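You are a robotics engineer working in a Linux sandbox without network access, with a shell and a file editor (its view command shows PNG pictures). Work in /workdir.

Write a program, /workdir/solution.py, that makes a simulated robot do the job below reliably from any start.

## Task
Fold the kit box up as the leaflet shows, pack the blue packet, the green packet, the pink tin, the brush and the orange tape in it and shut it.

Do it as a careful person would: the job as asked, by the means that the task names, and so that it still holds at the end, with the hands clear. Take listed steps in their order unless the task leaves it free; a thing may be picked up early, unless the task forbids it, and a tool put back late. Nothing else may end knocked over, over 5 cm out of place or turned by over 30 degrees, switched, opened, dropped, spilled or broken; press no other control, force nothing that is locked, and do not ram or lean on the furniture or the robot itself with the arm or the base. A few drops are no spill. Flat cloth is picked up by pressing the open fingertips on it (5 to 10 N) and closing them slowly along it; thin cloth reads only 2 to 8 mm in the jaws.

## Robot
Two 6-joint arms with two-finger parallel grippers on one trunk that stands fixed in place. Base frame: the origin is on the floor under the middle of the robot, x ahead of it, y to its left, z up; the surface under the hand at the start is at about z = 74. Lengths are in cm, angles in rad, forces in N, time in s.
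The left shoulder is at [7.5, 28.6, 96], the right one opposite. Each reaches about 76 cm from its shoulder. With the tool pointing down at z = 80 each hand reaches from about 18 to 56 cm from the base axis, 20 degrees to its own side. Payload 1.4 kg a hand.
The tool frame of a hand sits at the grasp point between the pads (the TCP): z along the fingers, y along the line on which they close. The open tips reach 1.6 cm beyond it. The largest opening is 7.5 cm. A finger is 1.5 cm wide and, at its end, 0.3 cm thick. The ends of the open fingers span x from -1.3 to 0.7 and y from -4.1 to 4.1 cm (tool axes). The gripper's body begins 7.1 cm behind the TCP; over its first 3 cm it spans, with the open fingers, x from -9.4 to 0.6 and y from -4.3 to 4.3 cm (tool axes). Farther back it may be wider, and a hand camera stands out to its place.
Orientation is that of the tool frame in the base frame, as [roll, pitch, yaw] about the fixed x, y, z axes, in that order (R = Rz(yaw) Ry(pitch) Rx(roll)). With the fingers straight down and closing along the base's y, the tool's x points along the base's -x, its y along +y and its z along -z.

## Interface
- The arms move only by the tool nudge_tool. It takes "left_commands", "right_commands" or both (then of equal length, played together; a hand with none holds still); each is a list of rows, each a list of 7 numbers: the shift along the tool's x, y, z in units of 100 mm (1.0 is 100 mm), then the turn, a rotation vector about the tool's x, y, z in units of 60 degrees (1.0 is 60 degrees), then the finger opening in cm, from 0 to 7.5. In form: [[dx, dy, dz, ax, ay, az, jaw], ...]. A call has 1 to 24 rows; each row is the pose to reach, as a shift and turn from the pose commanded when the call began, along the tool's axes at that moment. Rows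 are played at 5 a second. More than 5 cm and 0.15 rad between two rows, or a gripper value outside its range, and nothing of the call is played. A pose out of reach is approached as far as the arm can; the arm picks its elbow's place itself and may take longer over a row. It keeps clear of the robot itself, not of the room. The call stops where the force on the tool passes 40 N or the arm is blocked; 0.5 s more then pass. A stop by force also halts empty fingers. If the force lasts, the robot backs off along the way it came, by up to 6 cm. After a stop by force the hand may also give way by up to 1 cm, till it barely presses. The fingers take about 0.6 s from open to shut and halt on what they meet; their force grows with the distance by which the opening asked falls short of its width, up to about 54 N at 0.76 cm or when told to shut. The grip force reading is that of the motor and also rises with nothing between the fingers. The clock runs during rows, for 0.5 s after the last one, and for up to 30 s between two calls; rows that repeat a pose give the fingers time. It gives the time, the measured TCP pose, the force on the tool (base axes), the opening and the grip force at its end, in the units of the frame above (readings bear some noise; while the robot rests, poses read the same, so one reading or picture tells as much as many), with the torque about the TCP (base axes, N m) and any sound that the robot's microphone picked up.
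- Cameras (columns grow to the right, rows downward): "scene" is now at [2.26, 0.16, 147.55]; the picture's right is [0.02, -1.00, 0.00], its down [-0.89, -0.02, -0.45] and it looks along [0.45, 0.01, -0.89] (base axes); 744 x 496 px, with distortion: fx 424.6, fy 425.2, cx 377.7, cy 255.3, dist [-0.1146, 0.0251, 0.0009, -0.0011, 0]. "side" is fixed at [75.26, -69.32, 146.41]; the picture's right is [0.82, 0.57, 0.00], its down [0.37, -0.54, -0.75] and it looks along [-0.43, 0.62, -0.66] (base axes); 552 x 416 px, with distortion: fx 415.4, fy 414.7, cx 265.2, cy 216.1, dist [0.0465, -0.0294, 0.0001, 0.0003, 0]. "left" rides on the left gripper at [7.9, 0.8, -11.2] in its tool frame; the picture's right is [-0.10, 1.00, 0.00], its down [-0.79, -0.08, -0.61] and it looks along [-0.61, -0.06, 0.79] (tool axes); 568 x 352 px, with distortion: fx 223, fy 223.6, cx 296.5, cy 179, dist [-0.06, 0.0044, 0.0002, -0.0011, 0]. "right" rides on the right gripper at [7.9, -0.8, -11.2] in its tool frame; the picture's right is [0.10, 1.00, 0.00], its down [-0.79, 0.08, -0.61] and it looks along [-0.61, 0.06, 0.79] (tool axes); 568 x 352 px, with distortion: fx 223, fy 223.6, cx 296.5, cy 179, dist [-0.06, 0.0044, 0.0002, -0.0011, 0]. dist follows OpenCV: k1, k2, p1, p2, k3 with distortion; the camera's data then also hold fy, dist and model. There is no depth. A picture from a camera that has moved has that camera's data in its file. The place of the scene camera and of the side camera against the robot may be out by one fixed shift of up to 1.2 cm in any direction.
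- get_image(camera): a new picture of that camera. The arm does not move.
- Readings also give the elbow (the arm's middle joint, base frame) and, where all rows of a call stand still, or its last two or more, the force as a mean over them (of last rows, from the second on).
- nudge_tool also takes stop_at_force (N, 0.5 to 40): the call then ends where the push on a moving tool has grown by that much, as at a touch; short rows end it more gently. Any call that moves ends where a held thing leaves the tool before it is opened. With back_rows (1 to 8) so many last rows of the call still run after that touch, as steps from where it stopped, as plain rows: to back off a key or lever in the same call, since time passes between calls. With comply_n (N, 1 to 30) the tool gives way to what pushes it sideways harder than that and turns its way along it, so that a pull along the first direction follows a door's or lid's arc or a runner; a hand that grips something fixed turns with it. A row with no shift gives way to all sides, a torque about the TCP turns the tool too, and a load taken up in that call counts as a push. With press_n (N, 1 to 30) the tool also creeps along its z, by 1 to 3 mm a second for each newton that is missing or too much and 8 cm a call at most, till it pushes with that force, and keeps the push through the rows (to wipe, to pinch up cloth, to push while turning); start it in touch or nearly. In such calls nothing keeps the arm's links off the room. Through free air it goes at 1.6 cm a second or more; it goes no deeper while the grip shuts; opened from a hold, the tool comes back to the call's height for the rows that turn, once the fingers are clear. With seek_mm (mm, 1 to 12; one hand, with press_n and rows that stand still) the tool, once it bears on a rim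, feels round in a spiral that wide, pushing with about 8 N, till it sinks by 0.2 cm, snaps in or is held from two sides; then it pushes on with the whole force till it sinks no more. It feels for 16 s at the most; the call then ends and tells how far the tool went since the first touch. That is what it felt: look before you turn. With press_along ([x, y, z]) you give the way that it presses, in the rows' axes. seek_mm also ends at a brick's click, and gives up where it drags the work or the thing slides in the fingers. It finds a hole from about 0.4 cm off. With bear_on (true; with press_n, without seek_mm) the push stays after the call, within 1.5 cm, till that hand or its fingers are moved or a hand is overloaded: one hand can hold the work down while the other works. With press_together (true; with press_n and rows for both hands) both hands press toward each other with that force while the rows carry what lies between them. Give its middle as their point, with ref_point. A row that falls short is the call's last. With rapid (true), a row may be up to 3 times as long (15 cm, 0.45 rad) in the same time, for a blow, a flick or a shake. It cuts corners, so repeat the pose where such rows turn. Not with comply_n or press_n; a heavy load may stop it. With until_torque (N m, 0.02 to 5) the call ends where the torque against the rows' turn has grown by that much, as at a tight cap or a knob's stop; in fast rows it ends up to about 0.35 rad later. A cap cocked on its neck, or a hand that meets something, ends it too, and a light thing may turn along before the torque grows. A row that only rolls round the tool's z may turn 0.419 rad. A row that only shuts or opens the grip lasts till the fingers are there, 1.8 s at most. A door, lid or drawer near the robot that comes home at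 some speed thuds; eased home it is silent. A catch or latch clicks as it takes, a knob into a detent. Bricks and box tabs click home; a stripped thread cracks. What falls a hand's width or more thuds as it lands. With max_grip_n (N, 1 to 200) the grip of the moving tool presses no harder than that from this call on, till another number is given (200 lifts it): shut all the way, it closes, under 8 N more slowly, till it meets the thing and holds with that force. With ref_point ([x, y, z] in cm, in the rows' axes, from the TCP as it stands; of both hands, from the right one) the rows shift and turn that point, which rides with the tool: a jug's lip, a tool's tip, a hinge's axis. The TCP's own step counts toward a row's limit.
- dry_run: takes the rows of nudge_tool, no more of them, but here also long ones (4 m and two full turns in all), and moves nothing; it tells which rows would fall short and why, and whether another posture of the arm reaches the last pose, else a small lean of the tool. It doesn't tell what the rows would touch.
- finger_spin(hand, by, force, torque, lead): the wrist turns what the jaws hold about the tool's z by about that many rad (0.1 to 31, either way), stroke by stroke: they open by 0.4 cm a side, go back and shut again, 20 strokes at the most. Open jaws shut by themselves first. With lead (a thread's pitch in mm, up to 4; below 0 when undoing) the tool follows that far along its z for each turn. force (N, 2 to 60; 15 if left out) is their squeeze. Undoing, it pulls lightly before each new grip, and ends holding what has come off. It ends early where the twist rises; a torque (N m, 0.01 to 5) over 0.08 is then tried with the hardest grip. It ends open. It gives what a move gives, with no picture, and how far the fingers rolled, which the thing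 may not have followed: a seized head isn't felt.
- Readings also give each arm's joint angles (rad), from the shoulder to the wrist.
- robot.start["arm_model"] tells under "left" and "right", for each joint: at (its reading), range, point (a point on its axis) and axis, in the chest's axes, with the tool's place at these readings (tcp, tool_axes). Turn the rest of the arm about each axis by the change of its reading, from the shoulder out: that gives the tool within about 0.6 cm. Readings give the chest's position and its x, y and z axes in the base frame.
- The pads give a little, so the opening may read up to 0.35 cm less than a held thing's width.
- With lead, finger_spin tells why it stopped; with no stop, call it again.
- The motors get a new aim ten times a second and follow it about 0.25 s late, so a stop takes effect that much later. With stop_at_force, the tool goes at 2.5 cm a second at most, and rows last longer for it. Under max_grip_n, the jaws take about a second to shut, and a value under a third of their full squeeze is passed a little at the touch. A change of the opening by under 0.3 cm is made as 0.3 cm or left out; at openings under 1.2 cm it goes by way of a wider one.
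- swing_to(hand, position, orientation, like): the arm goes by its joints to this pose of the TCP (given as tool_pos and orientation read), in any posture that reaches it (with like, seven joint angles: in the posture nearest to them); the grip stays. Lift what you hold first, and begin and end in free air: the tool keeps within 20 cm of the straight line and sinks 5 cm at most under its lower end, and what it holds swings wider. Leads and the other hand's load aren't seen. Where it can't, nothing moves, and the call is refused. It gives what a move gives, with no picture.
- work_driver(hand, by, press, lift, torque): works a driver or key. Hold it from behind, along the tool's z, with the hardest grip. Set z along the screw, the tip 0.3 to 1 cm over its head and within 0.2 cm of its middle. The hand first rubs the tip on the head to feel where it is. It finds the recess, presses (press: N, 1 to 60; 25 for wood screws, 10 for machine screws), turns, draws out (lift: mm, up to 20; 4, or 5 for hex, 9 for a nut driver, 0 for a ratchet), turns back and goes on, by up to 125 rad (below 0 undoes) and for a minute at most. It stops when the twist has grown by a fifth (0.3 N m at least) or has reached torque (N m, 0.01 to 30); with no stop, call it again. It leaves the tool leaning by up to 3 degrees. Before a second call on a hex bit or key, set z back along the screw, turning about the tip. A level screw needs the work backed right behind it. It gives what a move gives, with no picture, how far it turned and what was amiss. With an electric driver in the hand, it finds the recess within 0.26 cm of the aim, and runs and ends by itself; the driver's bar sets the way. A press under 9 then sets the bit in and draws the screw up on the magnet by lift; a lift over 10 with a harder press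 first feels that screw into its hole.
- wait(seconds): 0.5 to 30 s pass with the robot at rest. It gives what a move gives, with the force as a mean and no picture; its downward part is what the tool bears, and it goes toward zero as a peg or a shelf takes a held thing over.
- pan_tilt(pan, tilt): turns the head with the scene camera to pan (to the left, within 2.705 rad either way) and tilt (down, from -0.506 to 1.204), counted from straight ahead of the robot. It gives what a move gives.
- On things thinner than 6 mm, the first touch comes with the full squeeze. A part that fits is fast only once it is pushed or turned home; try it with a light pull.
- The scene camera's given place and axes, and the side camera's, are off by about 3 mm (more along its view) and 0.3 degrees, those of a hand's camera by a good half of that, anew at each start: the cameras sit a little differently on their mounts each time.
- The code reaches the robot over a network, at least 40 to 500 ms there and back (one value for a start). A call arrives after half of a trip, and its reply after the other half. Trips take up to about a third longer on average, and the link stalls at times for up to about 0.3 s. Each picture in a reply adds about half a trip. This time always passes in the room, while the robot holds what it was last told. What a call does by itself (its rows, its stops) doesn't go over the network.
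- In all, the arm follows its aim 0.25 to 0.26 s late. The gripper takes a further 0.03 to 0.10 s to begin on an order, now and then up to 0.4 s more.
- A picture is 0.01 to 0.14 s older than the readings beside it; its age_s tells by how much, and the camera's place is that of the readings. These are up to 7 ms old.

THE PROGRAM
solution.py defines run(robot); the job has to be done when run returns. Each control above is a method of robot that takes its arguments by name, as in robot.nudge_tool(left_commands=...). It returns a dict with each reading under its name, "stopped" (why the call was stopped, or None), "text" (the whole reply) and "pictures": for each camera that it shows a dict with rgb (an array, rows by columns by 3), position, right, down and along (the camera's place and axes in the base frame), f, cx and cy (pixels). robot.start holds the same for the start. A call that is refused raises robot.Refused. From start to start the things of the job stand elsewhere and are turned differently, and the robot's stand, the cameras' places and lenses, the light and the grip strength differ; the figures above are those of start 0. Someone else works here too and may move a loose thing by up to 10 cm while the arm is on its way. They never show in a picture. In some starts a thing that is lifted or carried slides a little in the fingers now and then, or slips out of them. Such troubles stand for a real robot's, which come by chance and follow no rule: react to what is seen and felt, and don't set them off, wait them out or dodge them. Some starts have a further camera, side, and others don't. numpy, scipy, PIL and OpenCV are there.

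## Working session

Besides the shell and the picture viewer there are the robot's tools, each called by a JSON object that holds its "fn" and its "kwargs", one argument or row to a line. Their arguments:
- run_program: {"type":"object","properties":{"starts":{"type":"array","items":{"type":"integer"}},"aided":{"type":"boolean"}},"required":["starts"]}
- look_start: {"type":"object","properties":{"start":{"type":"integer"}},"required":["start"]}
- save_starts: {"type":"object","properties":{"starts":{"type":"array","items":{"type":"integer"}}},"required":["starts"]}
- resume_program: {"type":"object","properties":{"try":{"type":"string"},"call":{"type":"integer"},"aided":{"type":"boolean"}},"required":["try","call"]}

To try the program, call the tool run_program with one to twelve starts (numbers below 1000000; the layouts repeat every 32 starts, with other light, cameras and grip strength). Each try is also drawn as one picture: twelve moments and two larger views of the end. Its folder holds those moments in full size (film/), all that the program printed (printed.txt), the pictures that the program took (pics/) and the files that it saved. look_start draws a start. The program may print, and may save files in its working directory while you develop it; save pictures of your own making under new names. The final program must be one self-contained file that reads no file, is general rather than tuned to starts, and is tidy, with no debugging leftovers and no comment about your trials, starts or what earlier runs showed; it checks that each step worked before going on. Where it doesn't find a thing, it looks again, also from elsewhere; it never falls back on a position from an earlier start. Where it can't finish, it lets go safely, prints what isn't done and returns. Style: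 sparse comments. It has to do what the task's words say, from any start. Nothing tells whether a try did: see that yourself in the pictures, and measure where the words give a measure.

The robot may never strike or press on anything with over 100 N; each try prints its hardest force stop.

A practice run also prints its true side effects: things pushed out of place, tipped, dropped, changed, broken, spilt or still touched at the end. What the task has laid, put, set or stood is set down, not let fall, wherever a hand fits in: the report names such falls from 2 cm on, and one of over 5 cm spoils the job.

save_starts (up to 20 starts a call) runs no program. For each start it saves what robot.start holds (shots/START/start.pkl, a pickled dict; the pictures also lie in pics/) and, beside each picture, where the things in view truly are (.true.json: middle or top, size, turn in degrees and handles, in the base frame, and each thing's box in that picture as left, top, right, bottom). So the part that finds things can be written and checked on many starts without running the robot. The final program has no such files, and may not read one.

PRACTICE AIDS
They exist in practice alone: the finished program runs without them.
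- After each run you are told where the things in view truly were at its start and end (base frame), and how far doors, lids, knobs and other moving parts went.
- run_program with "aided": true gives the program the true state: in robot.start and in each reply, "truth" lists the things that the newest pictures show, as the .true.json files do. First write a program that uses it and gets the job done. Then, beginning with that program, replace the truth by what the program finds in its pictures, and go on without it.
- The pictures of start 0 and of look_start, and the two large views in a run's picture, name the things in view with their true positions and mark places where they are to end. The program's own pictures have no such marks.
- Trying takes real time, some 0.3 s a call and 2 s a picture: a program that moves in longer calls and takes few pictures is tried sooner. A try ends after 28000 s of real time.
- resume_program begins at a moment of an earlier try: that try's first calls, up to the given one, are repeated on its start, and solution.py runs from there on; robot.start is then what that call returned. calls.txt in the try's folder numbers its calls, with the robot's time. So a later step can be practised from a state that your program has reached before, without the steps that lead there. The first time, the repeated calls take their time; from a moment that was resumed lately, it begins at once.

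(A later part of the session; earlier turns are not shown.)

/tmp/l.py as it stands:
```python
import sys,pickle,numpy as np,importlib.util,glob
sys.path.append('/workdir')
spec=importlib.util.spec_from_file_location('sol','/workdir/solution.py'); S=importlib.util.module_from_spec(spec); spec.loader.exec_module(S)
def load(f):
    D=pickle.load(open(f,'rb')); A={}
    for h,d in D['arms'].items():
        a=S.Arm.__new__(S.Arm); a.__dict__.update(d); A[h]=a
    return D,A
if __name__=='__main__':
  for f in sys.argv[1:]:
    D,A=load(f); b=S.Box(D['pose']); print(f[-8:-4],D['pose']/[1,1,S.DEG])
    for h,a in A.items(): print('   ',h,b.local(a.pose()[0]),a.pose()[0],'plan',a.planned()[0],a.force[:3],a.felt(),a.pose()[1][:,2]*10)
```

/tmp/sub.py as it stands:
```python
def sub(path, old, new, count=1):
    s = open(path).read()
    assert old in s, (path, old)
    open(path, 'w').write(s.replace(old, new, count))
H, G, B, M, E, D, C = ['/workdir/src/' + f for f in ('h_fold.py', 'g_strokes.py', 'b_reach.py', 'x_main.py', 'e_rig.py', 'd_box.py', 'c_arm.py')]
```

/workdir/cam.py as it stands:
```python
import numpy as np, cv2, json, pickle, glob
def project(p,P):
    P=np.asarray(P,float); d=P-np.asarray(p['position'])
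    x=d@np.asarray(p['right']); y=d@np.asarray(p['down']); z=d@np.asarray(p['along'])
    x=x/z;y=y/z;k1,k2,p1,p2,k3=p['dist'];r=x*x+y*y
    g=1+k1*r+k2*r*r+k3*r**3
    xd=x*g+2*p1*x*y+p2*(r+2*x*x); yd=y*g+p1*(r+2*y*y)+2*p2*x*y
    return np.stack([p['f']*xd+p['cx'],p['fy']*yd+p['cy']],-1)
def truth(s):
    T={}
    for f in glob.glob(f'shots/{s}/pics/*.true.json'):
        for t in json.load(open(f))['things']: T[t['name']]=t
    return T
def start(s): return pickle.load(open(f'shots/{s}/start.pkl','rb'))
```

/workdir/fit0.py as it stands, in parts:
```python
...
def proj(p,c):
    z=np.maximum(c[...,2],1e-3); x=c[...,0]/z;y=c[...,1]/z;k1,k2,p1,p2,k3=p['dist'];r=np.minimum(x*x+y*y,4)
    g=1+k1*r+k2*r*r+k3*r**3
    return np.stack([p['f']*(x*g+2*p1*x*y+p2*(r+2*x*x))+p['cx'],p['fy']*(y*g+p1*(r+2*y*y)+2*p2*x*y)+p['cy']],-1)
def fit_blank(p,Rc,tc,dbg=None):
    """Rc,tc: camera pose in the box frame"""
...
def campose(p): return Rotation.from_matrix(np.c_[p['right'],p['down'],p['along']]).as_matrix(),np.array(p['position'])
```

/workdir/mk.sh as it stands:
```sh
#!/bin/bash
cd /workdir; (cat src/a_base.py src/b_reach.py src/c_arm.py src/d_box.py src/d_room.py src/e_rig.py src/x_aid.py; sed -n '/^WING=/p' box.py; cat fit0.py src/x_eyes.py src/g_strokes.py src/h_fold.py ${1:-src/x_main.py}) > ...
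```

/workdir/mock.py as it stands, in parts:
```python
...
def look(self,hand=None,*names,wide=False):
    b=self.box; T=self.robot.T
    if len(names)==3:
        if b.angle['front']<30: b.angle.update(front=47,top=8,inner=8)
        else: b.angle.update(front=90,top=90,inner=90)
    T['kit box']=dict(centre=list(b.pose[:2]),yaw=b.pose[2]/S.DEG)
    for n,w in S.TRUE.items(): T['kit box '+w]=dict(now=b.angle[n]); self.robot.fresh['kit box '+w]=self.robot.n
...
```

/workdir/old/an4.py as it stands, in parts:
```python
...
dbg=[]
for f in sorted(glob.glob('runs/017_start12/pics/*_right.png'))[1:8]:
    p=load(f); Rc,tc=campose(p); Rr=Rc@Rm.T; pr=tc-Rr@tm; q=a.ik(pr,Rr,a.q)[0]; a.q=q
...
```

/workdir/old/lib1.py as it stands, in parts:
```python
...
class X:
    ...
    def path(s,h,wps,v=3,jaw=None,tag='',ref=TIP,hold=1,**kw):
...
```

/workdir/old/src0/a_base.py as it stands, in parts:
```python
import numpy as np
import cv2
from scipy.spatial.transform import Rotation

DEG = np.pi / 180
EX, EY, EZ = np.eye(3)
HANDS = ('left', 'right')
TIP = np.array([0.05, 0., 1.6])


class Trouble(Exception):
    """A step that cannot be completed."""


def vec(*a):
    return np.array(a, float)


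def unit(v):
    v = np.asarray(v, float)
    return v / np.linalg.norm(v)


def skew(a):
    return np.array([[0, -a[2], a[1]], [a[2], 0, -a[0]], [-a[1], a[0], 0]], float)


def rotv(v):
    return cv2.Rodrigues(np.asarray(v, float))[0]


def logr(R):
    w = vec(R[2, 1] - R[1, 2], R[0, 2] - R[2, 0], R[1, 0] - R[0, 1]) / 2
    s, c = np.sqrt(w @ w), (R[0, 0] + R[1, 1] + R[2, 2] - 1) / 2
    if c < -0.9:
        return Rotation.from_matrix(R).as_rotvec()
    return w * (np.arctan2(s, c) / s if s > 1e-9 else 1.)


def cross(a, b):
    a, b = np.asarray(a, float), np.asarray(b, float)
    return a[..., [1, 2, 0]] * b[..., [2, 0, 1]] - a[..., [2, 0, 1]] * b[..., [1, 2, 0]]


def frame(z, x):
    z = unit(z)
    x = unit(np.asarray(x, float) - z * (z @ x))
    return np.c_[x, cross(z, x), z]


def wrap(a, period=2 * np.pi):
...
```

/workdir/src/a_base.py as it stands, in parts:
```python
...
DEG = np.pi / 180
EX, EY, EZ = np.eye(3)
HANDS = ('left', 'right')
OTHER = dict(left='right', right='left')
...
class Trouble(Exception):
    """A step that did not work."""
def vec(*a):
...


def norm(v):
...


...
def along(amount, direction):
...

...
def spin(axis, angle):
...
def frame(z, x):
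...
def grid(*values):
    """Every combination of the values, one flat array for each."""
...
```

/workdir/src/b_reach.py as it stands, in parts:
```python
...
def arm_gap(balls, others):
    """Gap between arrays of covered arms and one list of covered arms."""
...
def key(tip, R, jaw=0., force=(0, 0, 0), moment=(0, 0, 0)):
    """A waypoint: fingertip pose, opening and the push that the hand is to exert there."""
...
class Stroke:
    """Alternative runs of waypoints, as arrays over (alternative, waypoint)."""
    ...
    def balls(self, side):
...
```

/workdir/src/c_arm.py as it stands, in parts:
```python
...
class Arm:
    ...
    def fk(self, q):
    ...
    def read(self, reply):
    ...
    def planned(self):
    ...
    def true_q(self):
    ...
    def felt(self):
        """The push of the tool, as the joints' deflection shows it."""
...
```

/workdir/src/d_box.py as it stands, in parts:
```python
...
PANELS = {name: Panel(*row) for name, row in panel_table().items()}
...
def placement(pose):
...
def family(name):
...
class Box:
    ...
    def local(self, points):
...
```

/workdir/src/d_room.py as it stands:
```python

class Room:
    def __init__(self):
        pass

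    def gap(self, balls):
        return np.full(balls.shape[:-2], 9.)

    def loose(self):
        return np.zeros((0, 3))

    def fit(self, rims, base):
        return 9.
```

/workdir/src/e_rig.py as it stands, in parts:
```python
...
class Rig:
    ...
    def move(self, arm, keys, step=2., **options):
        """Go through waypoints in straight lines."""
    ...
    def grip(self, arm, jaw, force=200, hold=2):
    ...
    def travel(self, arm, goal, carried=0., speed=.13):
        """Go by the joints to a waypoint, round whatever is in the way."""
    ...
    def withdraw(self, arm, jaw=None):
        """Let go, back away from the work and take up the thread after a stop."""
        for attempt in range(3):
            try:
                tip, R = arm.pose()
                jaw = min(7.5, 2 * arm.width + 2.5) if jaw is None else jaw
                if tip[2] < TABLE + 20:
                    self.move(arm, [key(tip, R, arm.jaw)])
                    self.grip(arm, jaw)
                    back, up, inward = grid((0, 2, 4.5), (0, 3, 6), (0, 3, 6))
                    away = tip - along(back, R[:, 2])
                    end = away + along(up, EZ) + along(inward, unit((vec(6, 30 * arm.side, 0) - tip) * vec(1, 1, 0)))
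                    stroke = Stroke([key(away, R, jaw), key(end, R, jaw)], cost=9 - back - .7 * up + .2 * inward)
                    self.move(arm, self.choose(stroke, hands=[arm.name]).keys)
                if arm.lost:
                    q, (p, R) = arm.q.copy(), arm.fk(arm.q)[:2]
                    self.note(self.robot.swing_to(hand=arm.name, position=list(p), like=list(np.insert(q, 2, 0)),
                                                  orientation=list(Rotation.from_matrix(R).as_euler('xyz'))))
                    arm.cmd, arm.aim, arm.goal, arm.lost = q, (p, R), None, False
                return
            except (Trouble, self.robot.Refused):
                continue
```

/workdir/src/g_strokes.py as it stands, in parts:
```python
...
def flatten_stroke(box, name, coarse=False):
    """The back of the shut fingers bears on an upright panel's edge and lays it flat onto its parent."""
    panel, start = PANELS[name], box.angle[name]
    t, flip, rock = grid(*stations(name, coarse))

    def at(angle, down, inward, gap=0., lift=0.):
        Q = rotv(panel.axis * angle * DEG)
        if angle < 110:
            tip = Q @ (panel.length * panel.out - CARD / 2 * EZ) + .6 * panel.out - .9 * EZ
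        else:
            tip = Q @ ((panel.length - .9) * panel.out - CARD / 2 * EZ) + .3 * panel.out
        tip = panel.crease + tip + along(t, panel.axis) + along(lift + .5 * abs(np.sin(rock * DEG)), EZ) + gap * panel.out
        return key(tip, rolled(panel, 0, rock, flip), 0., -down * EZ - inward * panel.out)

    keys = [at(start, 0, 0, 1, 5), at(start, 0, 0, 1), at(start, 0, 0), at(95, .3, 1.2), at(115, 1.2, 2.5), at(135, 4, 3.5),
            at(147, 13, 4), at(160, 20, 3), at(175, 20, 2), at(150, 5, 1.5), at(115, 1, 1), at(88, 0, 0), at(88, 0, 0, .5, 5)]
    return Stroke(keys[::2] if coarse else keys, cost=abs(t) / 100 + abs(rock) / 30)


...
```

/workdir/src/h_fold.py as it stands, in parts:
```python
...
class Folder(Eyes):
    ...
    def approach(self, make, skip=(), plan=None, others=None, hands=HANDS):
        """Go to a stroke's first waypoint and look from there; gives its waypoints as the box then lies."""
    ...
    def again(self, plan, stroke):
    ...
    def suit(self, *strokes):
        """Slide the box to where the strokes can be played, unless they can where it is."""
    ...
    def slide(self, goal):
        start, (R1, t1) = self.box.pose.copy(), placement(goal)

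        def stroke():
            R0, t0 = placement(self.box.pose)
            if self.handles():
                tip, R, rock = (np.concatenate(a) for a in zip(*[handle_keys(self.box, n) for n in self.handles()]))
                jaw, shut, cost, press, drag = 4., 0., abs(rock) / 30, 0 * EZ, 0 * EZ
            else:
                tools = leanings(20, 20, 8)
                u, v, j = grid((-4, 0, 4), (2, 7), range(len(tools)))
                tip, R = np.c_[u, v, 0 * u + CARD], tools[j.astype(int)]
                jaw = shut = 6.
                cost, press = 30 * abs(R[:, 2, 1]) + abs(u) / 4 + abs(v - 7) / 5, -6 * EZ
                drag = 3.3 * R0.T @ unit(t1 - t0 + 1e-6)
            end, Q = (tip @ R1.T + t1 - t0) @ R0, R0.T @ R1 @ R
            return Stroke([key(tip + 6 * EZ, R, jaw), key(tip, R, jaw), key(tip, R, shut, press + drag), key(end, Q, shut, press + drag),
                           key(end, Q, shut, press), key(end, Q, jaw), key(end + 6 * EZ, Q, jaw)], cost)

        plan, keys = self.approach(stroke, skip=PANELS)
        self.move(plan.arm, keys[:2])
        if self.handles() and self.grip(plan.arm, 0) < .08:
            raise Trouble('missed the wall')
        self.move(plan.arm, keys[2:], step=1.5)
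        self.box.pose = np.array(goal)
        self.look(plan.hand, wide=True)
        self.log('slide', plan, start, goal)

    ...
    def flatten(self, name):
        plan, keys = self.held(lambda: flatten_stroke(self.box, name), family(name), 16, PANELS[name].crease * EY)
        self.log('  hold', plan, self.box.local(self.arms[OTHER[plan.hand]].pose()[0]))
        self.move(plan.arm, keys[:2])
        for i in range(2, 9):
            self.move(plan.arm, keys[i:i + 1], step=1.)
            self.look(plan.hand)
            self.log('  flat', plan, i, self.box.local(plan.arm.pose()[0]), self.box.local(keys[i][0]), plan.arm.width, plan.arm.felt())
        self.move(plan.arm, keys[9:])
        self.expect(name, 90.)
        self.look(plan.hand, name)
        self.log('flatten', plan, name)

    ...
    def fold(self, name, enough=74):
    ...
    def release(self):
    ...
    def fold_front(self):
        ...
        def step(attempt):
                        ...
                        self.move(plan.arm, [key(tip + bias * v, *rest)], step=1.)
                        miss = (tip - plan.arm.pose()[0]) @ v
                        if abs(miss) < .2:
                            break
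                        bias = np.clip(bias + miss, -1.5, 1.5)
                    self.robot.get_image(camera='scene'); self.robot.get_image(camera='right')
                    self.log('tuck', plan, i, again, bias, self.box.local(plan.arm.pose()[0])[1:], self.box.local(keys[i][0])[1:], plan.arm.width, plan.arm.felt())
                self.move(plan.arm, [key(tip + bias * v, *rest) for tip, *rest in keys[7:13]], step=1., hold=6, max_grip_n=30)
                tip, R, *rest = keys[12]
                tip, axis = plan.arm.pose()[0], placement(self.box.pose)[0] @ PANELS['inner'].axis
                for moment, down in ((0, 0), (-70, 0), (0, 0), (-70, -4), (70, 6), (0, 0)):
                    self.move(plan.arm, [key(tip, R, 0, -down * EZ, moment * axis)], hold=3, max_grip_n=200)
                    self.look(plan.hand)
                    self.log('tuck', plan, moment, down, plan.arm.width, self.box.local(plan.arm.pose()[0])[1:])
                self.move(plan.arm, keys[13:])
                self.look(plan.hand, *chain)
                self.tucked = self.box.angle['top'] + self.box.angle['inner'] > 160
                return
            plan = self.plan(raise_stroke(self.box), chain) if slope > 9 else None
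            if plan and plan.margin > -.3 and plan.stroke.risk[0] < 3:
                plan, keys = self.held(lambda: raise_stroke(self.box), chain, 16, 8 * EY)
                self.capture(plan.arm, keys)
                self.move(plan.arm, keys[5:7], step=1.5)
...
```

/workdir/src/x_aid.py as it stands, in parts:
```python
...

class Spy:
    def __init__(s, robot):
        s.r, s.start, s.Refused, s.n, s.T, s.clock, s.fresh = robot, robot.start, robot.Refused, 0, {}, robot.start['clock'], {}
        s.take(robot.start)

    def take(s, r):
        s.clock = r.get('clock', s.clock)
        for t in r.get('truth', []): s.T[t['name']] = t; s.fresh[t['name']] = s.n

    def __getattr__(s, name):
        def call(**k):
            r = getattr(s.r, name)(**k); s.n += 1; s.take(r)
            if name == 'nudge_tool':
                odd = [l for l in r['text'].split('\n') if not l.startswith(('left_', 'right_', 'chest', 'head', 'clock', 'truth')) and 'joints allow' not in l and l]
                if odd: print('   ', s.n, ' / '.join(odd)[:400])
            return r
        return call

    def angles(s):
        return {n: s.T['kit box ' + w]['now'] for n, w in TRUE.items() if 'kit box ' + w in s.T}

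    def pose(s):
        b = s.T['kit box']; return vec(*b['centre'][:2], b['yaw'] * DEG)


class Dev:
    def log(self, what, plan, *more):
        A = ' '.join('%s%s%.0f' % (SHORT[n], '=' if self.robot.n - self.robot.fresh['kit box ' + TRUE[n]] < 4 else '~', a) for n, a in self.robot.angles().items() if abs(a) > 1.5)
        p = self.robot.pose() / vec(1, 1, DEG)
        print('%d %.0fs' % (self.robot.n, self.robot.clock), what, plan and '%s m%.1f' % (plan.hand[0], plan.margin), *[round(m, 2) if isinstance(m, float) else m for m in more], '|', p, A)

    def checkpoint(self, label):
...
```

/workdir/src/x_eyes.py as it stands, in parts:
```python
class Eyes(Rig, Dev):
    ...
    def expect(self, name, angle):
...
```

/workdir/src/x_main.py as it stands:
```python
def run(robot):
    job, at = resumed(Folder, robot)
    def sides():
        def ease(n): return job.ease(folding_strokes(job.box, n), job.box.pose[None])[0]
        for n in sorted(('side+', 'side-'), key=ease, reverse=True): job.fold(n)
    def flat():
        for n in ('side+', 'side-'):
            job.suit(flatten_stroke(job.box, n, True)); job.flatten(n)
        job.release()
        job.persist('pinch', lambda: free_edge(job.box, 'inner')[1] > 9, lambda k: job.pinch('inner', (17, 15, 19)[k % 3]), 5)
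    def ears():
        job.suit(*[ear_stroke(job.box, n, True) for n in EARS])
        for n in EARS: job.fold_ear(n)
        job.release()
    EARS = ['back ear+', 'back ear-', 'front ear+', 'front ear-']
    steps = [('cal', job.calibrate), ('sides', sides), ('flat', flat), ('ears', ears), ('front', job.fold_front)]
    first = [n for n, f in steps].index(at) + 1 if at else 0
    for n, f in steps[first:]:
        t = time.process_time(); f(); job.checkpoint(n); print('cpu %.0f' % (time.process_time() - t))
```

```bash
cd /workdir; grep -i "sound\|click" runs/047_start27/printed.txt | head; cat >> src/g_strokes.py <<'E'


def rim_stroke(box, press, height=5.5):
    """Press the shut fingers, turned across the front wall, on its top."""
    t, flip, lean, rock = grid((-4, 0, 4), (1, -1), (0, 10, 20, 30), np.arange(-30, 31, 10))
    R = spin(EX, lean * DEG) @ spin(EY, rock * DEG) @ frame(-EZ, along(flip, EY))
    tip = vec(0, -8.8, height) + along(t, EX) + along(.65 * np.sin(lean * DEG), EZ + EY)
    keys = [key(tip + 5 * EZ, R), key(tip + .5 * EZ, R), key(tip, R, 0, -press * EZ)]
    return Stroke(keys, abs(t) / 10 + abs(rock) / 30 + lean / 40, -1)


def lid_point(back, slope, reach, inward=0., across=0.):
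    """A point so far along the lid from its hinge and so far from its middle plane."""
    def direction(angle):
        return along(np.cos(angle * DEG), EY) + along(np.sin(angle * DEG), EZ)
    return (PANELS['back'].crease + 5.05 * direction(back) + along(reach, direction(slope)) + along(inward, direction(slope + 90))
            + along(across, EX))


def lift_stroke(box, coarse=False):
    """Take a wing lightly, so that it can turn between the pads, and lift the lid with it."""
    side, reach, first, last, top = grid((1, -1), (9, 11), (-15, 0, 15), (15, 30, 45), (80, 95, 110))
    back, slope = box.angle['back'], box.angle['back'] + box.angle['lid']
    tilt = side * (np.where(side > 0, box.angle['wing+'], box.angle['wing-']) - 90)

    def at(share, jaw=0., away=0.):
        angle = slope + (top - slope) * share
        R = spin(EX, (first + (last - first) * share) * DEG) @ frame(-EZ, EY)
        tip = lid_point(back + .56 * (angle - slope), angle, reach, 2.2, 9.7 * side - 2.2 * np.sin(tilt * DEG))
        return key(tip - away * R[:, :, 2], R, jaw)

    keys = [at(0, 3., 5), at(0, 3.)] + [at(k) for k in (0, .2, .4, .6, .8, 1, .75, .5)] + [at(.5, 3.), at(.5, 3., 6)]
    return Stroke(keys, (110 - top) / 12 + np.exp((top - last - 62) / 4) + abs(first) / 30, 1, top=top)


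def push_stroke(box, coarse=False):
    """The shut fingers push the raised lid over from behind."""
    t, turn, lean, rock = grid((-4, 0, 4), (0, 180), (20, 35), np.arange(-30, 31, 15))
    start = box.angle['back'] + box.angle['lid']

    def at(slope, force=0., gap=0., lift=0.):
        back = min(88., .56 * slope)
        R = spin(EX, -lean * np.clip((170 - slope) / 80, 0, 1) * DEG) @ spin(EY, rock * DEG) @ spin(EZ, turn * DEG) @ frame(-EZ, EX)
        if slope < 90:
            tip = lid_point(back, slope, 17.35, 0, t) + vec(0, .5, -3.3)
        else:
            tip = lid_point(back, slope, 14., -.4 + .25 * (slope > 150), t)
        return key(tip + gap * EY + lift * EZ, R, 0., force * (lid_point(back, slope, 0, 1) - lid_point(back, slope, 0)))

    keys = [at(start, 0, 3, 6), at(start, 0, 3), at(start)] + [at(s, 1.) for s in np.linspace(start, 150, 7)[1:]]
    keys += [at(160, 1.5), at(165, 2), at(170, 3), at(175, 4), at(180, 8), at(180), at(180, lift=6)]
    return Stroke(keys, abs(t) / 10 + abs(rock) / 30 + (35 - lean) / 30, 1)
E
cat > /tmp/p.py <<'E'
from sys import path; path.append('/tmp')
from sub import *
s=open(H).read()
a=s.index("                tip, R, *rest = keys[12]"); b=s.index("                self.move(plan.arm, keys[13:])")
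s=s[:a]+"""                tip, R, axis = plan.arm.pose()[0], keys[12][1], placement(self.box.pose)[0] @ PANELS['inner'].axis
                for rocking in range(6):
                    if plan.arm.width < 1.15:
                        break
                    self.move(plan.arm, [key(tip, R, 0, down * EZ, moment * axis) for moment, down in ((-110, 3), (90, -5), (0, 0))],
                              step=.5, max_grip_n=200)
                    self.log('rock', plan, plan.arm.width)
"""+s[b:]
s+='''
    def seat(self):
        plan, keys = self.approach(lambda: rim_stroke(self.box, 22), ['front', 'top', 'inner'])
        self.move(plan.arm, keys)
        self.look(plan.hand)
        self.log('seat', plan, self.box.local(plan.arm.pose()[0]))
        self.release()
        self.look(plan.hand)
        self.log('seat', plan)

    def pair(self, make, skip, hold):
        """Both hands' plans for a stroke and for holding the box meanwhile."""
        pairs = []
        for hand in HANDS:
            work = self.plan(make(), skip, hands=[hand])
            if work.margin > -.6:
                pairs.append((work, self.plan(hold(), ['front', 'top', 'inner'], others=work.balls(), hands=[OTHER[hand]])))
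        pairs = [p for p in pairs if p[1].margin > -.6]
        if not pairs:
            raise Trouble('no postures for both hands')
        work, holder = min(pairs, key=lambda p: p[0].score + p[1].score)
        holding = holder.arm.force[2] < -3 and arm_gap(work.balls(), holder.arm.balls()).min() > 3
        if not holding:
            self.release()
            holder, keys = self.approach(hold, ['front', 'top', 'inner'], holder, work.balls(), [holder.hand])
            self.move(holder.arm, keys)
        self.last = work
        self.travel(work.arm, work.keys[0])
        self.look(work.hand)
        return work, self.again(work, make())

    def lift_lid(self):
        plan, keys = self.pair(lambda: lift_stroke(self.box), family('back'), lambda: rim_stroke(self.box, 9, 5.35))
        self.move(plan.arm, keys[:2])
        if self.grip(plan.arm, 0, 10, hold=4) < .08:
            raise Trouble('missed the wing')
        for i in (3, 5, 7):
            self.move(plan.arm, keys[i - 1:i + 1])
            self.look(plan.hand)
            self.log('lift', plan, i, plan.stroke.top, plan.arm.width, plan.arm.squeeze)
        self.move(plan.arm, keys[8:], max_grip_n=200)
        self.expect('back', .28 * plan.stroke.top[0])
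        self.expect('lid', .22 * plan.stroke.top[0])
        self.look(plan.hand)
        self.log('lifted', plan)

    def push_lid(self):
        plan, keys = self.pair(lambda: push_stroke(self.box), family('back'), lambda: rim_stroke(self.box, 9, 5.35))
        self.move(plan.arm, keys[:3])
        for i in range(3, 16):
            self.move(plan.arm, keys[i:i + 1])
            if i == 8:
                holder = self.arms[OTHER[plan.hand]]
                tip, R = holder.planned()
                self.move(holder, [key(tip, R), key(tip + 1.5 * EZ, R), key(tip + 3 * EZ - 8 * placement(self.box.pose)[0][:, 1], R)])
            self.look(OTHER[plan.hand])
            self.log('push', plan, i, self.box.local(plan.arm.pose()[0])[1:], self.box.local(keys[i][0])[1:])
'''
open(H,'w').write(s)
sub(G,"""    keys = [at(start, 0, 0, 1, 5), at(start, 0, 0, 1), at(start, 0, 0), at(95, .3, 1.2), at(115, 1.2, 2.5), at(135, 4, 3.5),
            at(147, 13, 4), at(160, 20, 3), at(175, 20, 2),""","""    most = 20 if 'side' in name else 13
    keys = [at(start, 0, 0, 1, 5), at(start, 0, 0, 1), at(start, 0, 0), at(95, .3, 1.2), at(115, 1.2, 2.5), at(135, 4, 3.5),
            at(147, .65 * most, 4), at(160, most, 3), at(175, most, 2),""")
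s=open(H).read()
a=s.index("        self.log('  hold', plan"); b=s.index("        self.move(plan.arm, keys[9:])")
s=s[:a]+"""        self.move(plan.arm, keys[:2])
        self.move(plan.arm, keys[2:9], step=1.)
        self.log('  flat', plan, self.box.local(plan.arm.pose()[0]), plan.arm.felt())
"""+s[b:]
open(H,'w').write(s)
sub(M,"""    EARS =""","""    def flaps():
        for n in ('wing+', 'wing-', 'flap'): job.fold(n, 60)
    def flat2():
        for n in ('wing+', 'wing-', 'flap'):
            job.release(); job.suit(flatten_stroke(job.box, n, True)); job.flatten(n)
        job.release()
    EARS =""")
sub(M,"('front', job.fold_front)]","('front', job.fold_front), ('seat', job.seat), ('flaps', flaps), ('flat2', flat2), ('lift', job.lift_lid), ('push', job.push_lid)]")
sub('/workdir/mock.py',"    T['kit box']=","    if names and 'side' in names[0] and b.angle[names[0]]==90:\n        for e in S.family(names[0])[1:]: b.angle[e]=-31\n    T['kit box']=")
E
python3 /tmp/p.py; ./mk.sh; python3 mock.py 27 2>&1 | tail -48 | cut -c1-110
```

```text
163 434s raise r m3.3 | [38.3 -8.6 13. ] fro=47 top=8 inn=8 s+=90 fe+=84 be+=78 s-=90 fe-=84 be-=84
171 443s tuck r m5.1 5 2 -0.78 [-9.8  7.9] [-10.4   7.9] 5.2 [ 0.1 -0.9  2.4] | [38.3 -8.6 13. ] fro~47 top~8 
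175 445s tuck r m5.1 6 1 -0.55 [-8.4  5.6] [-8.4  6.9] 5.2 [ 0.4 -1.   3.9] | [38.3 -8.6 13. ] fro~47 top~8 in
checkpoint front call 179
cpu 1
182 464s seat r m4.5 [-3.9 -7.3  0.6] | [38.3 -8.6 13. ] fro=90 top=90 inn=90 s+=90 fe+=84 be+=78 s-=90 fe-=84
183 467s seat r m4.5 | [38.3 -8.6 13. ] fro=90 top=90 inn=90 s+=90 fe+=84 be+=78 s-=90 fe-=84 be-=84
checkpoint seat call 184
cpu 0
192 486s pinch l m1.9 wing+ 0.22 0.22 | [38.3 -8.6 13. ] fro=90 top=90 inn=90 s+=90 fe+=84 be+=78 w+=10 s-=90 
199 498s pinch l m1.9 wing+ 0.22 0.22 | [38.3 -8.6 13. ] fro=90 top=90 inn=90 s+=90 fe+=84 be+=78 w+=18 s-=90 
206 513s roll l m0.4 wing+ [145.] 0.22 | [38.3 -8.6 13. ] fro=90 top=90 inn=90 s+=90 fe+=84 be+=78 w+=75 s-=90
211 529s slide r m5.9 [38.3 -8.6  0.2] [44.3 -5.6  0.2] | [44.3 -5.6 13. ] fro=90 top=90 inn=90 s+=90 fe+=84 b
219 550s pinch l m1.9 wing- 0.22 0.22 | [44.3 -5.6 13. ] fro=90 top=90 inn=90 s+=90 fe+=84 be+=78 w+=75 s-=90 
226 561s pinch l m1.9 wing- 0.22 0.22 | [44.3 -5.6 13. ] fro=90 top=90 inn=90 s+=90 fe+=84 be+=78 w+=75 s-=90 
233 576s roll l m0.8 wing- [130.] 0.22 | [44.3 -5.6 13. ] fro=90 top=90 inn=90 s+=90 fe+=84 be+=78 w+=75 s-=90
240 590s pinch l m1.9 flap 0.22 0.22 | [44.3 -5.6 13. ] fro=90 top=90 inn=90 fla=10 s+=90 fe+=84 be+=78 w+=75 
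247 601s pinch l m1.9 flap 0.22 0.22 | [44.3 -5.6 13. ] fro=90 top=90 inn=90 fla=18 s+=90 fe+=84 be+=78 w+=75 
254 619s roll l m1.1 flap [151.] 0.22 | [44.3 -5.6 13. ] fro=90 top=90 inn=90 fla=79 s+=90 fe+=84 be+=78 w+=75
checkpoint flaps call 255
cpu 4
261 638s   flat l m3.7 [ 2.2 26.6 -3.2] [0.5 0.8 3. ] | [44.3 -5.6 13. ] fro=90 top=90 inn=90 fla=79 s+=90 fe+
262 641s flatten l m3.7 wing+ | [44.3 -5.6 13. ] fro=90 top=90 inn=90 fla=79 s+=90 fe+=84 be+=78 w+=90 s-=90 f
269 664s   flat l m4.6 [-5.7 23.7 -1.3] [-1.3  0.2  3. ] | [44.3 -5.6 13. ] fro=90 top=90 inn=90 fla=79 s+=90 
270 667s flatten l m4.6 wing- | [44.3 -5.6 13. ] fro=90 top=90 inn=90 fla=79 s+=90 fe+=84 be+=78 w+=90 s-=90 f
277 688s   flat l m4.6 [ 0.1 27.6 -1.9] [-0.7  0.7  3.1] | [44.3 -5.6 13. ] fro=90 top=90 inn=90 fla=79 s+=90 
278 691s flatten l m4.6 flap | [44.3 -5.6 13. ] fro=90 top=90 inn=90 fla=90 s+=90 fe+=84 be+=78 w+=90 s-=90 fe
checkpoint flat2 call 280
cpu 2
287 711s lift l m1.1 3 [80.] 0.22 0.2 | [44.3 -5.6 13. ] fro=90 top=90 inn=90 fla=90 s+=90 fe+=84 be+=78 w+=90
288 712s lift l m1.1 5 [80.] 0.22 0.2 | [44.3 -5.6 13. ] fro=90 top=90 inn=90 fla=90 s+=90 fe+=84 be+=78 w+=90
289 714s lift l m1.1 7 [80.] 0.22 0.2 | [44.3 -5.6 13. ] fro=90 top=90 inn=90 fla=90 s+=90 fe+=84 be+=78 w+=90
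290 717s lifted l m1.1 | [44.3 -5.6 13. ] fro=90 top=90 inn=90 bac=22 lid=18 fla=90 s+=90 fe+=84 be+=78 w+=90 
checkpoint lift call 291
cpu 0
Traceback (most recent call last):
  File "/workdir/mock.py", line 49, in <module>
    m=Mock(int(sys.argv[1])); S.run(m); print('calls',m.n,'time',round(m.t))
                              ~~~~~^^^
  File "/workdir/solution.py", line 1396, in run
    t = time.process_time(); f(); job.checkpoint(n); print('cpu %.0f' % (time.process_time() - t))
                             ~^^
  File "/workdir/solution.py", line 1361, in push_lid
    plan, keys = self.pair(lambda: push_stroke(self.box), family('back'), lambda: rim_stroke(self.box, 9, 5.35
                 ~~~~~~~~~^^^^^^^^^^^^^^^^^^^^^^^^^^^^^^^^^^^^^^^^^^^^^^^^^^^^^^^^^^^^^^^^^^^^^^^^^^^^^^^^^^^^
  File "/workdir/solution.py", line 1333, in pair
    raise Trouble('no postures for both hands')
sol.Trouble: no postures for both hands
```

```bash
cd /workdir; cat > /tmp/p.py <<'E'
from sys import path; path.append('/tmp')
from sub import *
X='/workdir/src/x_aid.py'
sub(X,"for n, a in self.robot.angles().items() if abs(a) > 1.5)","for n, a in self.robot.angles().items() if abs(a - SEEN.get(n, 0)) > 1.4)\n        SEEN.update({n: a for n, a in self.robot.angles().items() if abs(a - SEEN.get(n, 0)) > 1.4})")
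sub(X,"class Spy:","SEEN = {}\n\n\nclass Spy:")
sub(M,"""        t = time.process_time(); f(); job.checkpoint(n); print('cpu %.0f' % (time.process_time() - t))""","""        t = time.process_time(); f(); job.checkpoint(n); print('cpu %.0f' % (time.process_time() - t))
        if n == 'flat2' and not os.environ.get('MOCK'): break""")
E
python3 /tmp/p.py; ./mk.sh; python3 mock.py 27 2>&1 | tail -22 | head -8 | cut -c1-110
```

```text
278 691s flatten l m4.6 flap | [44.3 -5.6 13. ] fla=90
checkpoint flat2 call 280
cpu 2
287 711s lift l m1.1 3 [80.] 0.22 0.2 | [44.3 -5.6 13. ] 
288 712s lift l m1.1 5 [80.] 0.22 0.2 | [44.3 -5.6 13. ] 
289 714s lift l m1.1 7 [80.] 0.22 0.2 | [44.3 -5.6 13. ] 
290 717s lifted l m1.1 | [44.3 -5.6 13. ] bac=22 lid=18
checkpoint lift call 291
```

{"fn": "resume_program", "kwargs": {
  "try": "047_start27",
  "call": 500,
  "aided": true
}}

```text
start 27: the program ran to its end; ended at 1106 s after 162 calls; force stops 0; side effects: none; picture: runs/048_start27/film.png
truly, at the start (base frame, cm): kit box middle [44.3, -5.6, 74.1], turned 5.0 degrees; blue packet middle [36.0, -42.2, 74.9], turned -77.0 degrees; kit box inside top [44.3, -5.4, 74.3], turned 5.0 degrees; green packet middle [52.5, -47.4, 74.9], turned 61.0 degrees; pink tin middle [57.8, -34.0, 74.8], turned 19.0 degrees; brush middle [42.0, 37.0, 74.9], turned -46.0 degrees; orange tape middle [62.8, 32.6, 74.9], turned -150.0 degrees; kit box lid flap middle [41.6, 28.0, 74.1], turned to 0.0 degrees (shut 90.0, open 0.0); kit box left lid wing middle [30.8, 16.7, 74.1], turned to 0.0 degrees (shut 90.0, open 0.0); kit box lid middle [42.5, 17.3, 74.1], turned to 0.0 degrees (shut 90.0, open 0.0); kit box left front ear middle [32.6, -18.3, 74.1], turned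 to -0.0 degrees (shut 90.0, open 0.0); kit box inner wall middle [45.7, -23.0, 74.1], turned to -0.0 degrees (shut 90.0, open 0.0); kit box right lid wing middle [54.1, 18.6, 74.1], turned to 0.0 degrees (shut 90.0, open 0.0); kit box wall top middle [45.4, -20.1, 74.1], turned to -0.0 degrees (shut 90.0, open 0.0); kit box left back ear middle [30.7, 5.1, 74.1], turned to 0.0 degrees (shut 90.0, open 0.0)
truly, at the end (base frame, cm): kit box middle [44.4, -4.6, 74.1], turned 12.0 degrees; blue packet middle [36.0, -42.2, 74.9], turned -77.0 degrees; kit box inside top [44.4, -4.5, 74.3], turned 12.0 degrees; green packet middle [52.5, -47.4, 74.9], turned 61.0 degrees; pink tin middle [57.8, -34.0, 74.8], turned 19.0 degrees; brush middle [42.0, 37.0, 74.9], turned -46.0 degrees; orange tape middle [62.8, 32.6, 74.9], turned -150.0 degrees; kit box left back ear middle [35.3, 2.8, 76.8], turned to 83.2 degrees (shut 90.0, open 0.0); kit box lid flap middle [38.0, 26.2, 76.3], turned to 92.4 degrees (shut 90.0, open 0.0); kit box left side middle [34.4, -6.7, 76.7], turned to 87.5 degrees (shut 90.0, open 0.0); kit box back wall middle [42.0, 6.8, 74.1], turned to 0.0 degrees (shut 90.0, open 0.0); kit box lid middle [39.7, 17.8, 74.1], turned to -0.0 degrees (shut 90.0, open 0.0); kit box right back ear middle [49.7, 6.6, 76.7], turned to 68.4 degrees (shut 90.0, open 0.0); kit box left front ear middle [39.1, -15.0, 76.8], turned to 85.1 degrees (shut 90.0, open 0.0); kit box right lid wing middle [49.1, 20.1, 76.1], turned to 92.3 degrees (shut 90.0, open 0.0); kit box left lid wing middle [30.2, 16.2, 76.1], turned to 91.8 degrees (shut 90.0, open 0.0)
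truly, parts that move: kit box lid flap turns from 90 (shut) to 0 (open) degrees: 0 at the start, 0 to 172 on the way, 92.4 at the end; kit box left lid wing turns from 90 (shut) to 0 (open) degrees: 0 at the start, 0 to 172 on the way, 91.8 at the end; kit box lid turns from 90 (shut) to 0 (open) degrees: 0 at the start, -0.2 to 0.7 on the way, -0 at the end; kit box left front ear turns from 90 (shut) to 0 (open) degrees: -0 at the start, -0 to 91 on the way, 85.1 at the end; kit box inner wall turns from 90 (shut) to 0 (open) degrees: -0 at the start, -0.1 to 110.2 on the way, 62.3 at the end; kit box right lid wing turns from 90 (shut) to 0 (open) degrees: 0 at the start, 0 to 172 on the way, 92.3 at the end; kit box wall top turns from 90 (shut) to 0 (open) degrees: -0 at the start, -0 to 95.7 on the way, 52.3 at the end; kit box left back ear turns from 90 (shut) to 0 (open) degrees: 0 at the start, 0 to 83.8 on the way, 83.2 at the end
resumed /workdir/ck/047_start27_front.pkl
507 831s seat r m4.5 [-0.7 -8.7  5.3] | [36.8 -7.3 14. ] fro=90 top=70 inn=108 s+=90 fe+=90 be+=81 s-=90 fe-=90 be-=84
510 834s seat r m4.5 | [36.8 -7.3 14. ] 
checkpoint seat call 511
cpu 0
524 863s pinch l m1.9 wing+ 5.15 2.41 | [36.5 -7.8 16. ] w+=10
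536 883s pinch l m1.9 wing+ 5.0 3.89 | [35.8 -8.5 18. ] w+=15
548 902s pinch l m1.9 wing+ 4.82 3.67 | [34.9 -9.  19. ] w+=24 fe-=87
559 919s roll l m0.9 wing+ [151.] 0.22 | [35.8 -8.5 20. ] w+=78
571 941s slide r m5.4 [35.8 -8.5  0.3] [43.8 -5.5  0.2] | [43.7 -5.6 12. ] fro=51 top=52 inn=62 fe+=87 s-=88 fe-=85
584 969s pinch l m1.9 wing- 5.94 4.21 | [43.8 -5.6 12. ] w-=18
595 984s roll l m0.3 wing- [130.] 0.22 | [43.4 -5.5 11. ] w-=67
607 1008s pinch l m1.9 flap 5.47 2.12 | [43.3 -5.8 11. ] fla=16
618 1026s roll l m1.2 flap [151.] 0.18 | [44.4 -4.7 12. ] fla=79 be+=68
checkpoint flaps call 619
cpu 4
629 1048s   flat l m3.5 [ 6.9 26.3  0.5] [ -1.9  -0.7 -16.6] | [44.4 -4.7 12. ] w+=172
632 1050s flatten l m3.5 wing+ | [44.4 -4.7 12. ] w+=92
643 1075s   flat l m4.6 [-6.5 24.7  0.7] [  2.2   0.3 -13.1] | [44.4 -4.7 12. ] w-=172
646 1078s flatten l m4.6 wing- | [44.4 -4.7 12. ] w-=92
657 1100s   flat l m4.6 [-0.1 28.1  0.5] [  0.3  -1.  -14.6] | [44.4 -4.7 12. ] fla=172
660 1102s flatten l m4.6 flap | [44.4 -4.7 12. ] fla=92
checkpoint flat2 call 662
cpu 2
```

```bash
cd /workdir; cat > /tmp/rect.py <<'E'
import sys; sys.path.append('/tmp')
from l import *
import cv2, json, os
run='runs/034_start27'
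out=[]
for f in sorted(glob.glob(run+'/cal*.pkl')):
    D,A=load(f)
    for h,p in D['pics'].items():
        if h!='right': continue
        g=[x for x in glob.glob(run+'/pics/*_right.png')]
        g.sort(key=lambda x: np.linalg.norm(np.array(json.load(open(x[:-4]+'.json'))['position'])-p['position']))
        p['rgb']=cv2.imread(g[0])[...,::-1].copy()
        Rb,c=S.placement(D['pose']); a=A[h]
        Rc,tc=S.campose(p); pr,Rr=a.fk(a.q)[:2]; pt,Rt=a.fk(a.true_q())[:2]; Q=Rt@Rr.T
        R,t,n,m,sd,rms=S.fit_blank(p,Rb.T@Q@Rc,Rb.T@(pt+Q@(tc-pr)-c))
        u,v=np.meshgrid(np.arange(2,11,.02),np.arange(-21,-7,.02))
        P=np.stack([u,v,0*u+.3],-1); m=S.proj(p,(P-t)@R).astype(np.float32)
        im=cv2.remap(p['rgb'][...,::-1],m[...,0],m[...,1],cv2.INTER_CUBIC)
        for vv in (-20.5,-20,-19.5,-15,-14.5,-14,-9.5,-9,-8.5,-8):
            y=int((vv+21)/.02); cv2.line(im,(0,y),(25,y),(0,255,255),1); cv2.putText(im,str(vv),(28,y+4),0,.4,(0,255,255),1)
        print(g[0],t,n,rms); out.append((np.linalg.norm(t-[6,-13,0]),im))
out.sort(key=lambda x:x[0])
cv2.imwrite('v/a.png',np.hstack([cv2.convertScaleAbs(o[1],alpha=1.4) for o in out[:3]]))
E
python3 /tmp/rect.py
```

```text
runs/034_start27/pics/021_right.png [-14.1 -12.   26.7] 330 0.43201296801991396
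runs/034_start27/pics/024_right.png [-16.   -2.6  23.3] 225 0.4080714917486206
runs/034_start27/pics/026_right.png [ -2.9 -16.4  21.4] 211 0.39107463710278834
runs/034_start27/pics/029_right.png [-14.  -16.1  22.6] 208 0.392179792201269
runs/034_start27/pics/032_right.png [-19.2   6.4  22.3] 293 0.39155345148842213
runs/034_start27/pics/034_right.png [-9.9 -5.4 18.6] 256 0.3996639375858019
```

View /workdir/v/a.png

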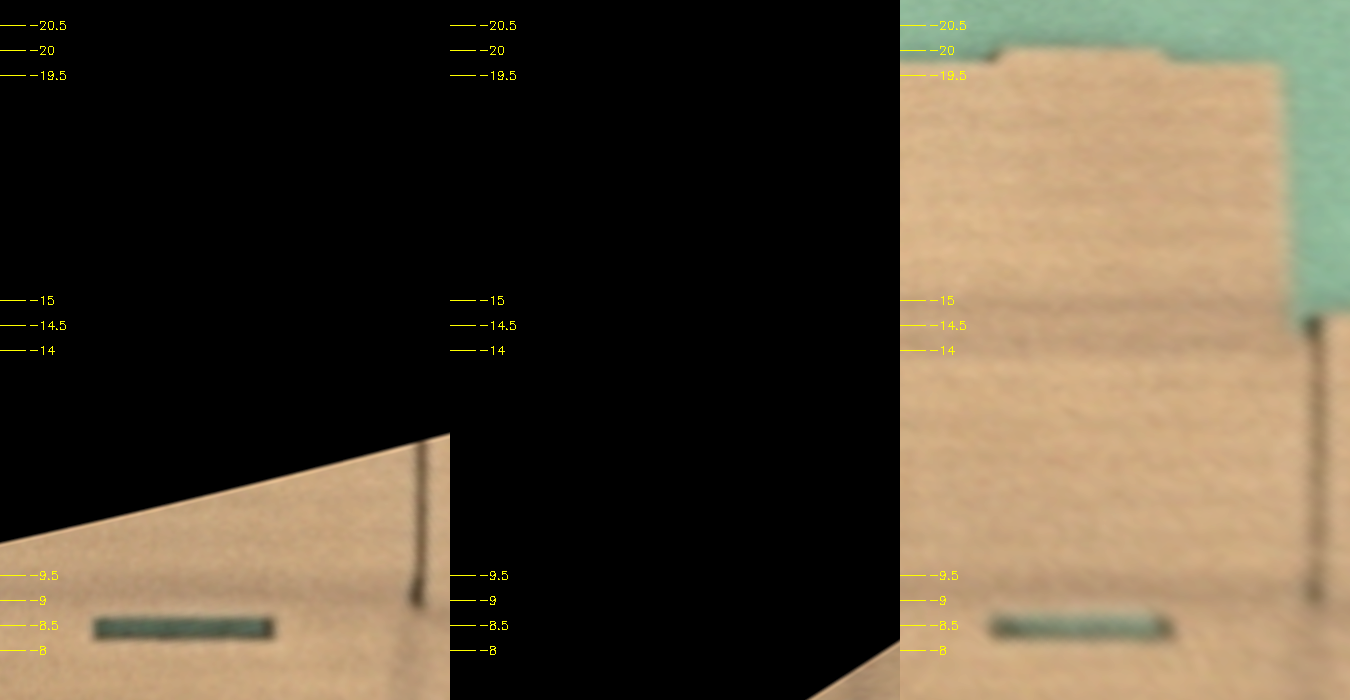

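```bash
cd /workdir; cat >> src/x_aid.py <<'E'


def from_look(Job, robot, ck, look):
    D, L = pickle.load(open('/workdir/ck/' + ck + '.pkl', 'rb')), pickle.load(open('/workdir/runs/' + look + '.pkl', 'rb'))
    spy = Spy(robot); spy.start = D['start']; job = Job(spy); job.__dict__.update(D['state']); job.room.__dict__.update(D['room'])
    job.box = Box(L['pose']); job.box.angle.update(L['angle'])
    for h in HANDS: job.arms[h].__dict__.update(L['arms'][h])
    spy.T = {**L['T'], **spy.T}; spy.fresh = dict.fromkeys(spy.T, 0); spy.n = int(look[-4:])
    return job
E
cat > /tmp/probe.py <<'E'

def run(robot):
    job = from_look(Folder, robot, '046_start27_ears', '047_start27/look0495')
    arm = job.arms['right']
    tip, R = arm.pose()
    for F, P in ((14, 0), (14, 12), (14, 22), (9, 22), (20, 28), (20, 0)):
        try:
            job.move(arm, [key(tip, R, 0, -P * EZ)], hold=6, max_grip_n=F)
        except Trouble as t:
            print(t); break
        job.look('right'); job.log('seat', None, F, P, arm.width, arm.squeeze, job.box.local(arm.pose()[0]), arm.felt())
    job.grip(arm, 2.6); job.move(arm, [key(tip + 6 * EZ, R, 2.6)]); job.look('right'); job.log('end', None)
E
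./mk.sh /tmp/probe.py
```

```text
(no output)
```

{"fn": "resume_program", "kwargs": {
  "try": "047_start27",
  "call": 495,
  "aided": true
}}

```text
start 27: the program ran to its end; ended at 835 s after 22 calls; force stops 0; side effects: wj kit lid is still touched; picture: runs/049_start27/film.png
truly, at the start (base frame, cm): kit box middle [44.3, -5.6, 74.1], turned 5.0 degrees; blue packet middle [36.0, -42.2, 74.9], turned -77.0 degrees; kit box inside top [44.3, -5.4, 74.3], turned 5.0 degrees; green packet middle [52.5, -47.4, 74.9], turned 61.0 degrees; pink tin middle [57.8, -34.0, 74.8], turned 19.0 degrees; brush middle [42.0, 37.0, 74.9], turned -46.0 degrees; orange tape middle [62.8, 32.6, 74.9], turned -150.0 degrees; kit box lid flap middle [41.6, 28.0, 74.1], turned to 0.0 degrees (shut 90.0, open 0.0); kit box left lid wing middle [30.8, 16.7, 74.1], turned to 0.0 degrees (shut 90.0, open 0.0); kit box lid middle [42.5, 17.3, 74.1], turned to 0.0 degrees (shut 90.0, open 0.0); kit box left front ear middle [32.6, -18.3, 74.1], turned to -0.0 degrees (shut 90.0, open 0.0); kit box inner wall middle [45.7, -23.0, 74.1], turned to -0.0 degrees (shut 90.0, open 0.0); kit box right lid wing middle [54.1, 18.6, 74.1], turned to 0.0 degrees (shut 90.0, open 0.0); kit box wall top middle [45.4, -20.1, 74.1], turned to -0.0 degrees (shut 90.0, open 0.0); kit box left back ear middle [30.7, 5.1, 74.1], turned to 0.0 degrees (shut 90.0, open 0.0)
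truly, at the end (base frame, cm): kit box middle [36.7, -7.2, 74.2], turned 14.0 degrees; blue packet middle [36.0, -42.2, 74.9], turned -77.0 degrees; kit box inside top [36.7, -7.0, 74.3], turned 14.0 degrees; green packet middle [52.5, -47.4, 74.9], turned 61.0 degrees; pink tin middle [57.8, -34.0, 74.8], turned 19.0 degrees; brush middle [42.0, 37.0, 74.9], turned -46.0 degrees; orange tape middle [62.8, 32.6, 74.9], turned -150.0 degrees; kit box wall top middle [38.8, -15.8, 79.4], turned to 69.7 degrees (shut 90.0, open 0.0); kit box lid middle [31.4, 15.1, 74.1], turned to 0.1 degrees (shut 90.0, open 0.0); kit box inner wall middle [38.7, -15.4, 77.0], turned to 108.6 degrees (shut 90.0, open 0.0); kit box back wall middle [34.0, 4.2, 74.1], turned to -0.1 degrees (shut 90.0, open 0.0); kit box front wall middle [38.9, -16.1, 76.7], turned to 89.8 degrees (shut 90.0, open 0.0); kit box left front ear middle [31.8, -17.5, 76.7], turned to 89.6 degrees (shut 90.0, open 0.0); kit box right front ear middle [45.8, -14.1, 76.7], turned to 89.6 degrees (shut 90.0, open 0.0); kit box left back ear middle [27.5, 0.0, 76.7], turned to 83.7 degrees (shut 90.0, open 0.0); kit box right back ear middle [41.7, 3.6, 76.7], turned to 80.6 degrees (shut 90.0, open 0.0)
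truly, parts that move: kit box lid flap turns from 90 (shut) to 0 (open) degrees: 0 at the start, 0 to 0 on the way, 0 at the end; kit box left lid wing turns from 90 (shut) to 0 (open) degrees: 0 at the start, 0 to 0 on the way, 0 at the end; kit box lid turns from 90 (shut) to 0 (open) degrees: 0 at the start, 0 to 0.7 on the way, 0.1 at the end; kit box left front ear turns from 90 (shut) to 0 (open) degrees: -0 at the start, -0 to 91 on the way, 89.6 at the end; kit box inner wall turns from 90 (shut) to 0 (open) degrees: -0 at the start, -0.1 to 110.2 on the way, 108.6 at the end; kit box right lid wing turns from 90 (shut) to 0 (open) degrees: 0 at the start, 0 to 0.4 on the way, 0.4 at the end; kit box wall top turns from 90 (shut) to 0 (open) degrees: -0 at the start, -0 to 95.7 on the way, 69.7 at the end; kit box left back ear turns from 90 (shut) to 0 (open) degrees: 0 at the start, 0 to 83.8 on the way, 83.7 at the end
498 818s seat None 14 0 0.86 32.2 [-0.3 -8.4  2.2] [ 0.1  0.1 -0.2] | [36.7 -7.2 14. ] fro=90 top=70 inn=110 s+~91 fe+=90 be+=81 s-~91 fe-=90 be-=84
501 821s seat None 14 12 0.86 32.5 [-0.2 -8.5  1.8] [  0.2  -0.3 -10.2] | [36.7 -7.2 14. ] top=71 inn=109
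504 823s seat None 14 22 0.86 32.2 [-0.2 -8.5  1.8] [  0.5  -0.6 -20.3] | [36.7 -7.2 14. ] 
507 826s seat None 9 22 0.86 32.2 [-0.2 -8.5  1.8] [  0.4  -0.6 -20.2] | [36.7 -7.2 14. ] 
510 828s seat None 20 28 0.86 32.3 [-0.2 -8.5  1.8] [  0.7  -0.8 -26.2] | [36.7 -7.2 14. ] 
513 832s seat None 20 0 0.86 32.1 [-0.3 -8.5  1.9] [-0.1  0.2  1.5] | [36.7 -7.2 14. ] 
517 835s end None | [36.7 -7.2 14. ] top=70
```

```bash
cd /workdir; cat > /tmp/probe.py <<'E'

def run(robot):
    job = from_look(Folder, robot, '046_start27_ears', '047_start27/look0495')
    arm = job.arms['right']
    tip, R = arm.pose()
    for F, P in ((14, 12), (14, 24), (20, 28), (8, 20), (200, 28)):
        try:
            job.move(arm, [key(tip, R, 0)])
            job.grip(arm, 1.6)
            job.move(arm, [key(tip + .3 * EZ, R, 1.6)])
            job.grip(arm, 0, F, hold=5)
            job.log('grip', None, F, arm.width, arm.squeeze)
            job.move(arm, [key(tip, R, 0, -P * EZ)], hold=6)
        except Trouble as t:
            print(t); break
        job.look('right'); job.log('seat', None, F, P, arm.width, arm.squeeze, job.box.local(arm.pose()[0]), arm.felt())
    job.move(arm, [key(tip, R, 0)])
    job.grip(arm, 2.6); job.move(arm, [key(tip + 6 * EZ, R, 2.6)]); job.look('right'); job.log('end', None)
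E
./mk.sh /tmp/probe.py
```

```text
(no output)
```

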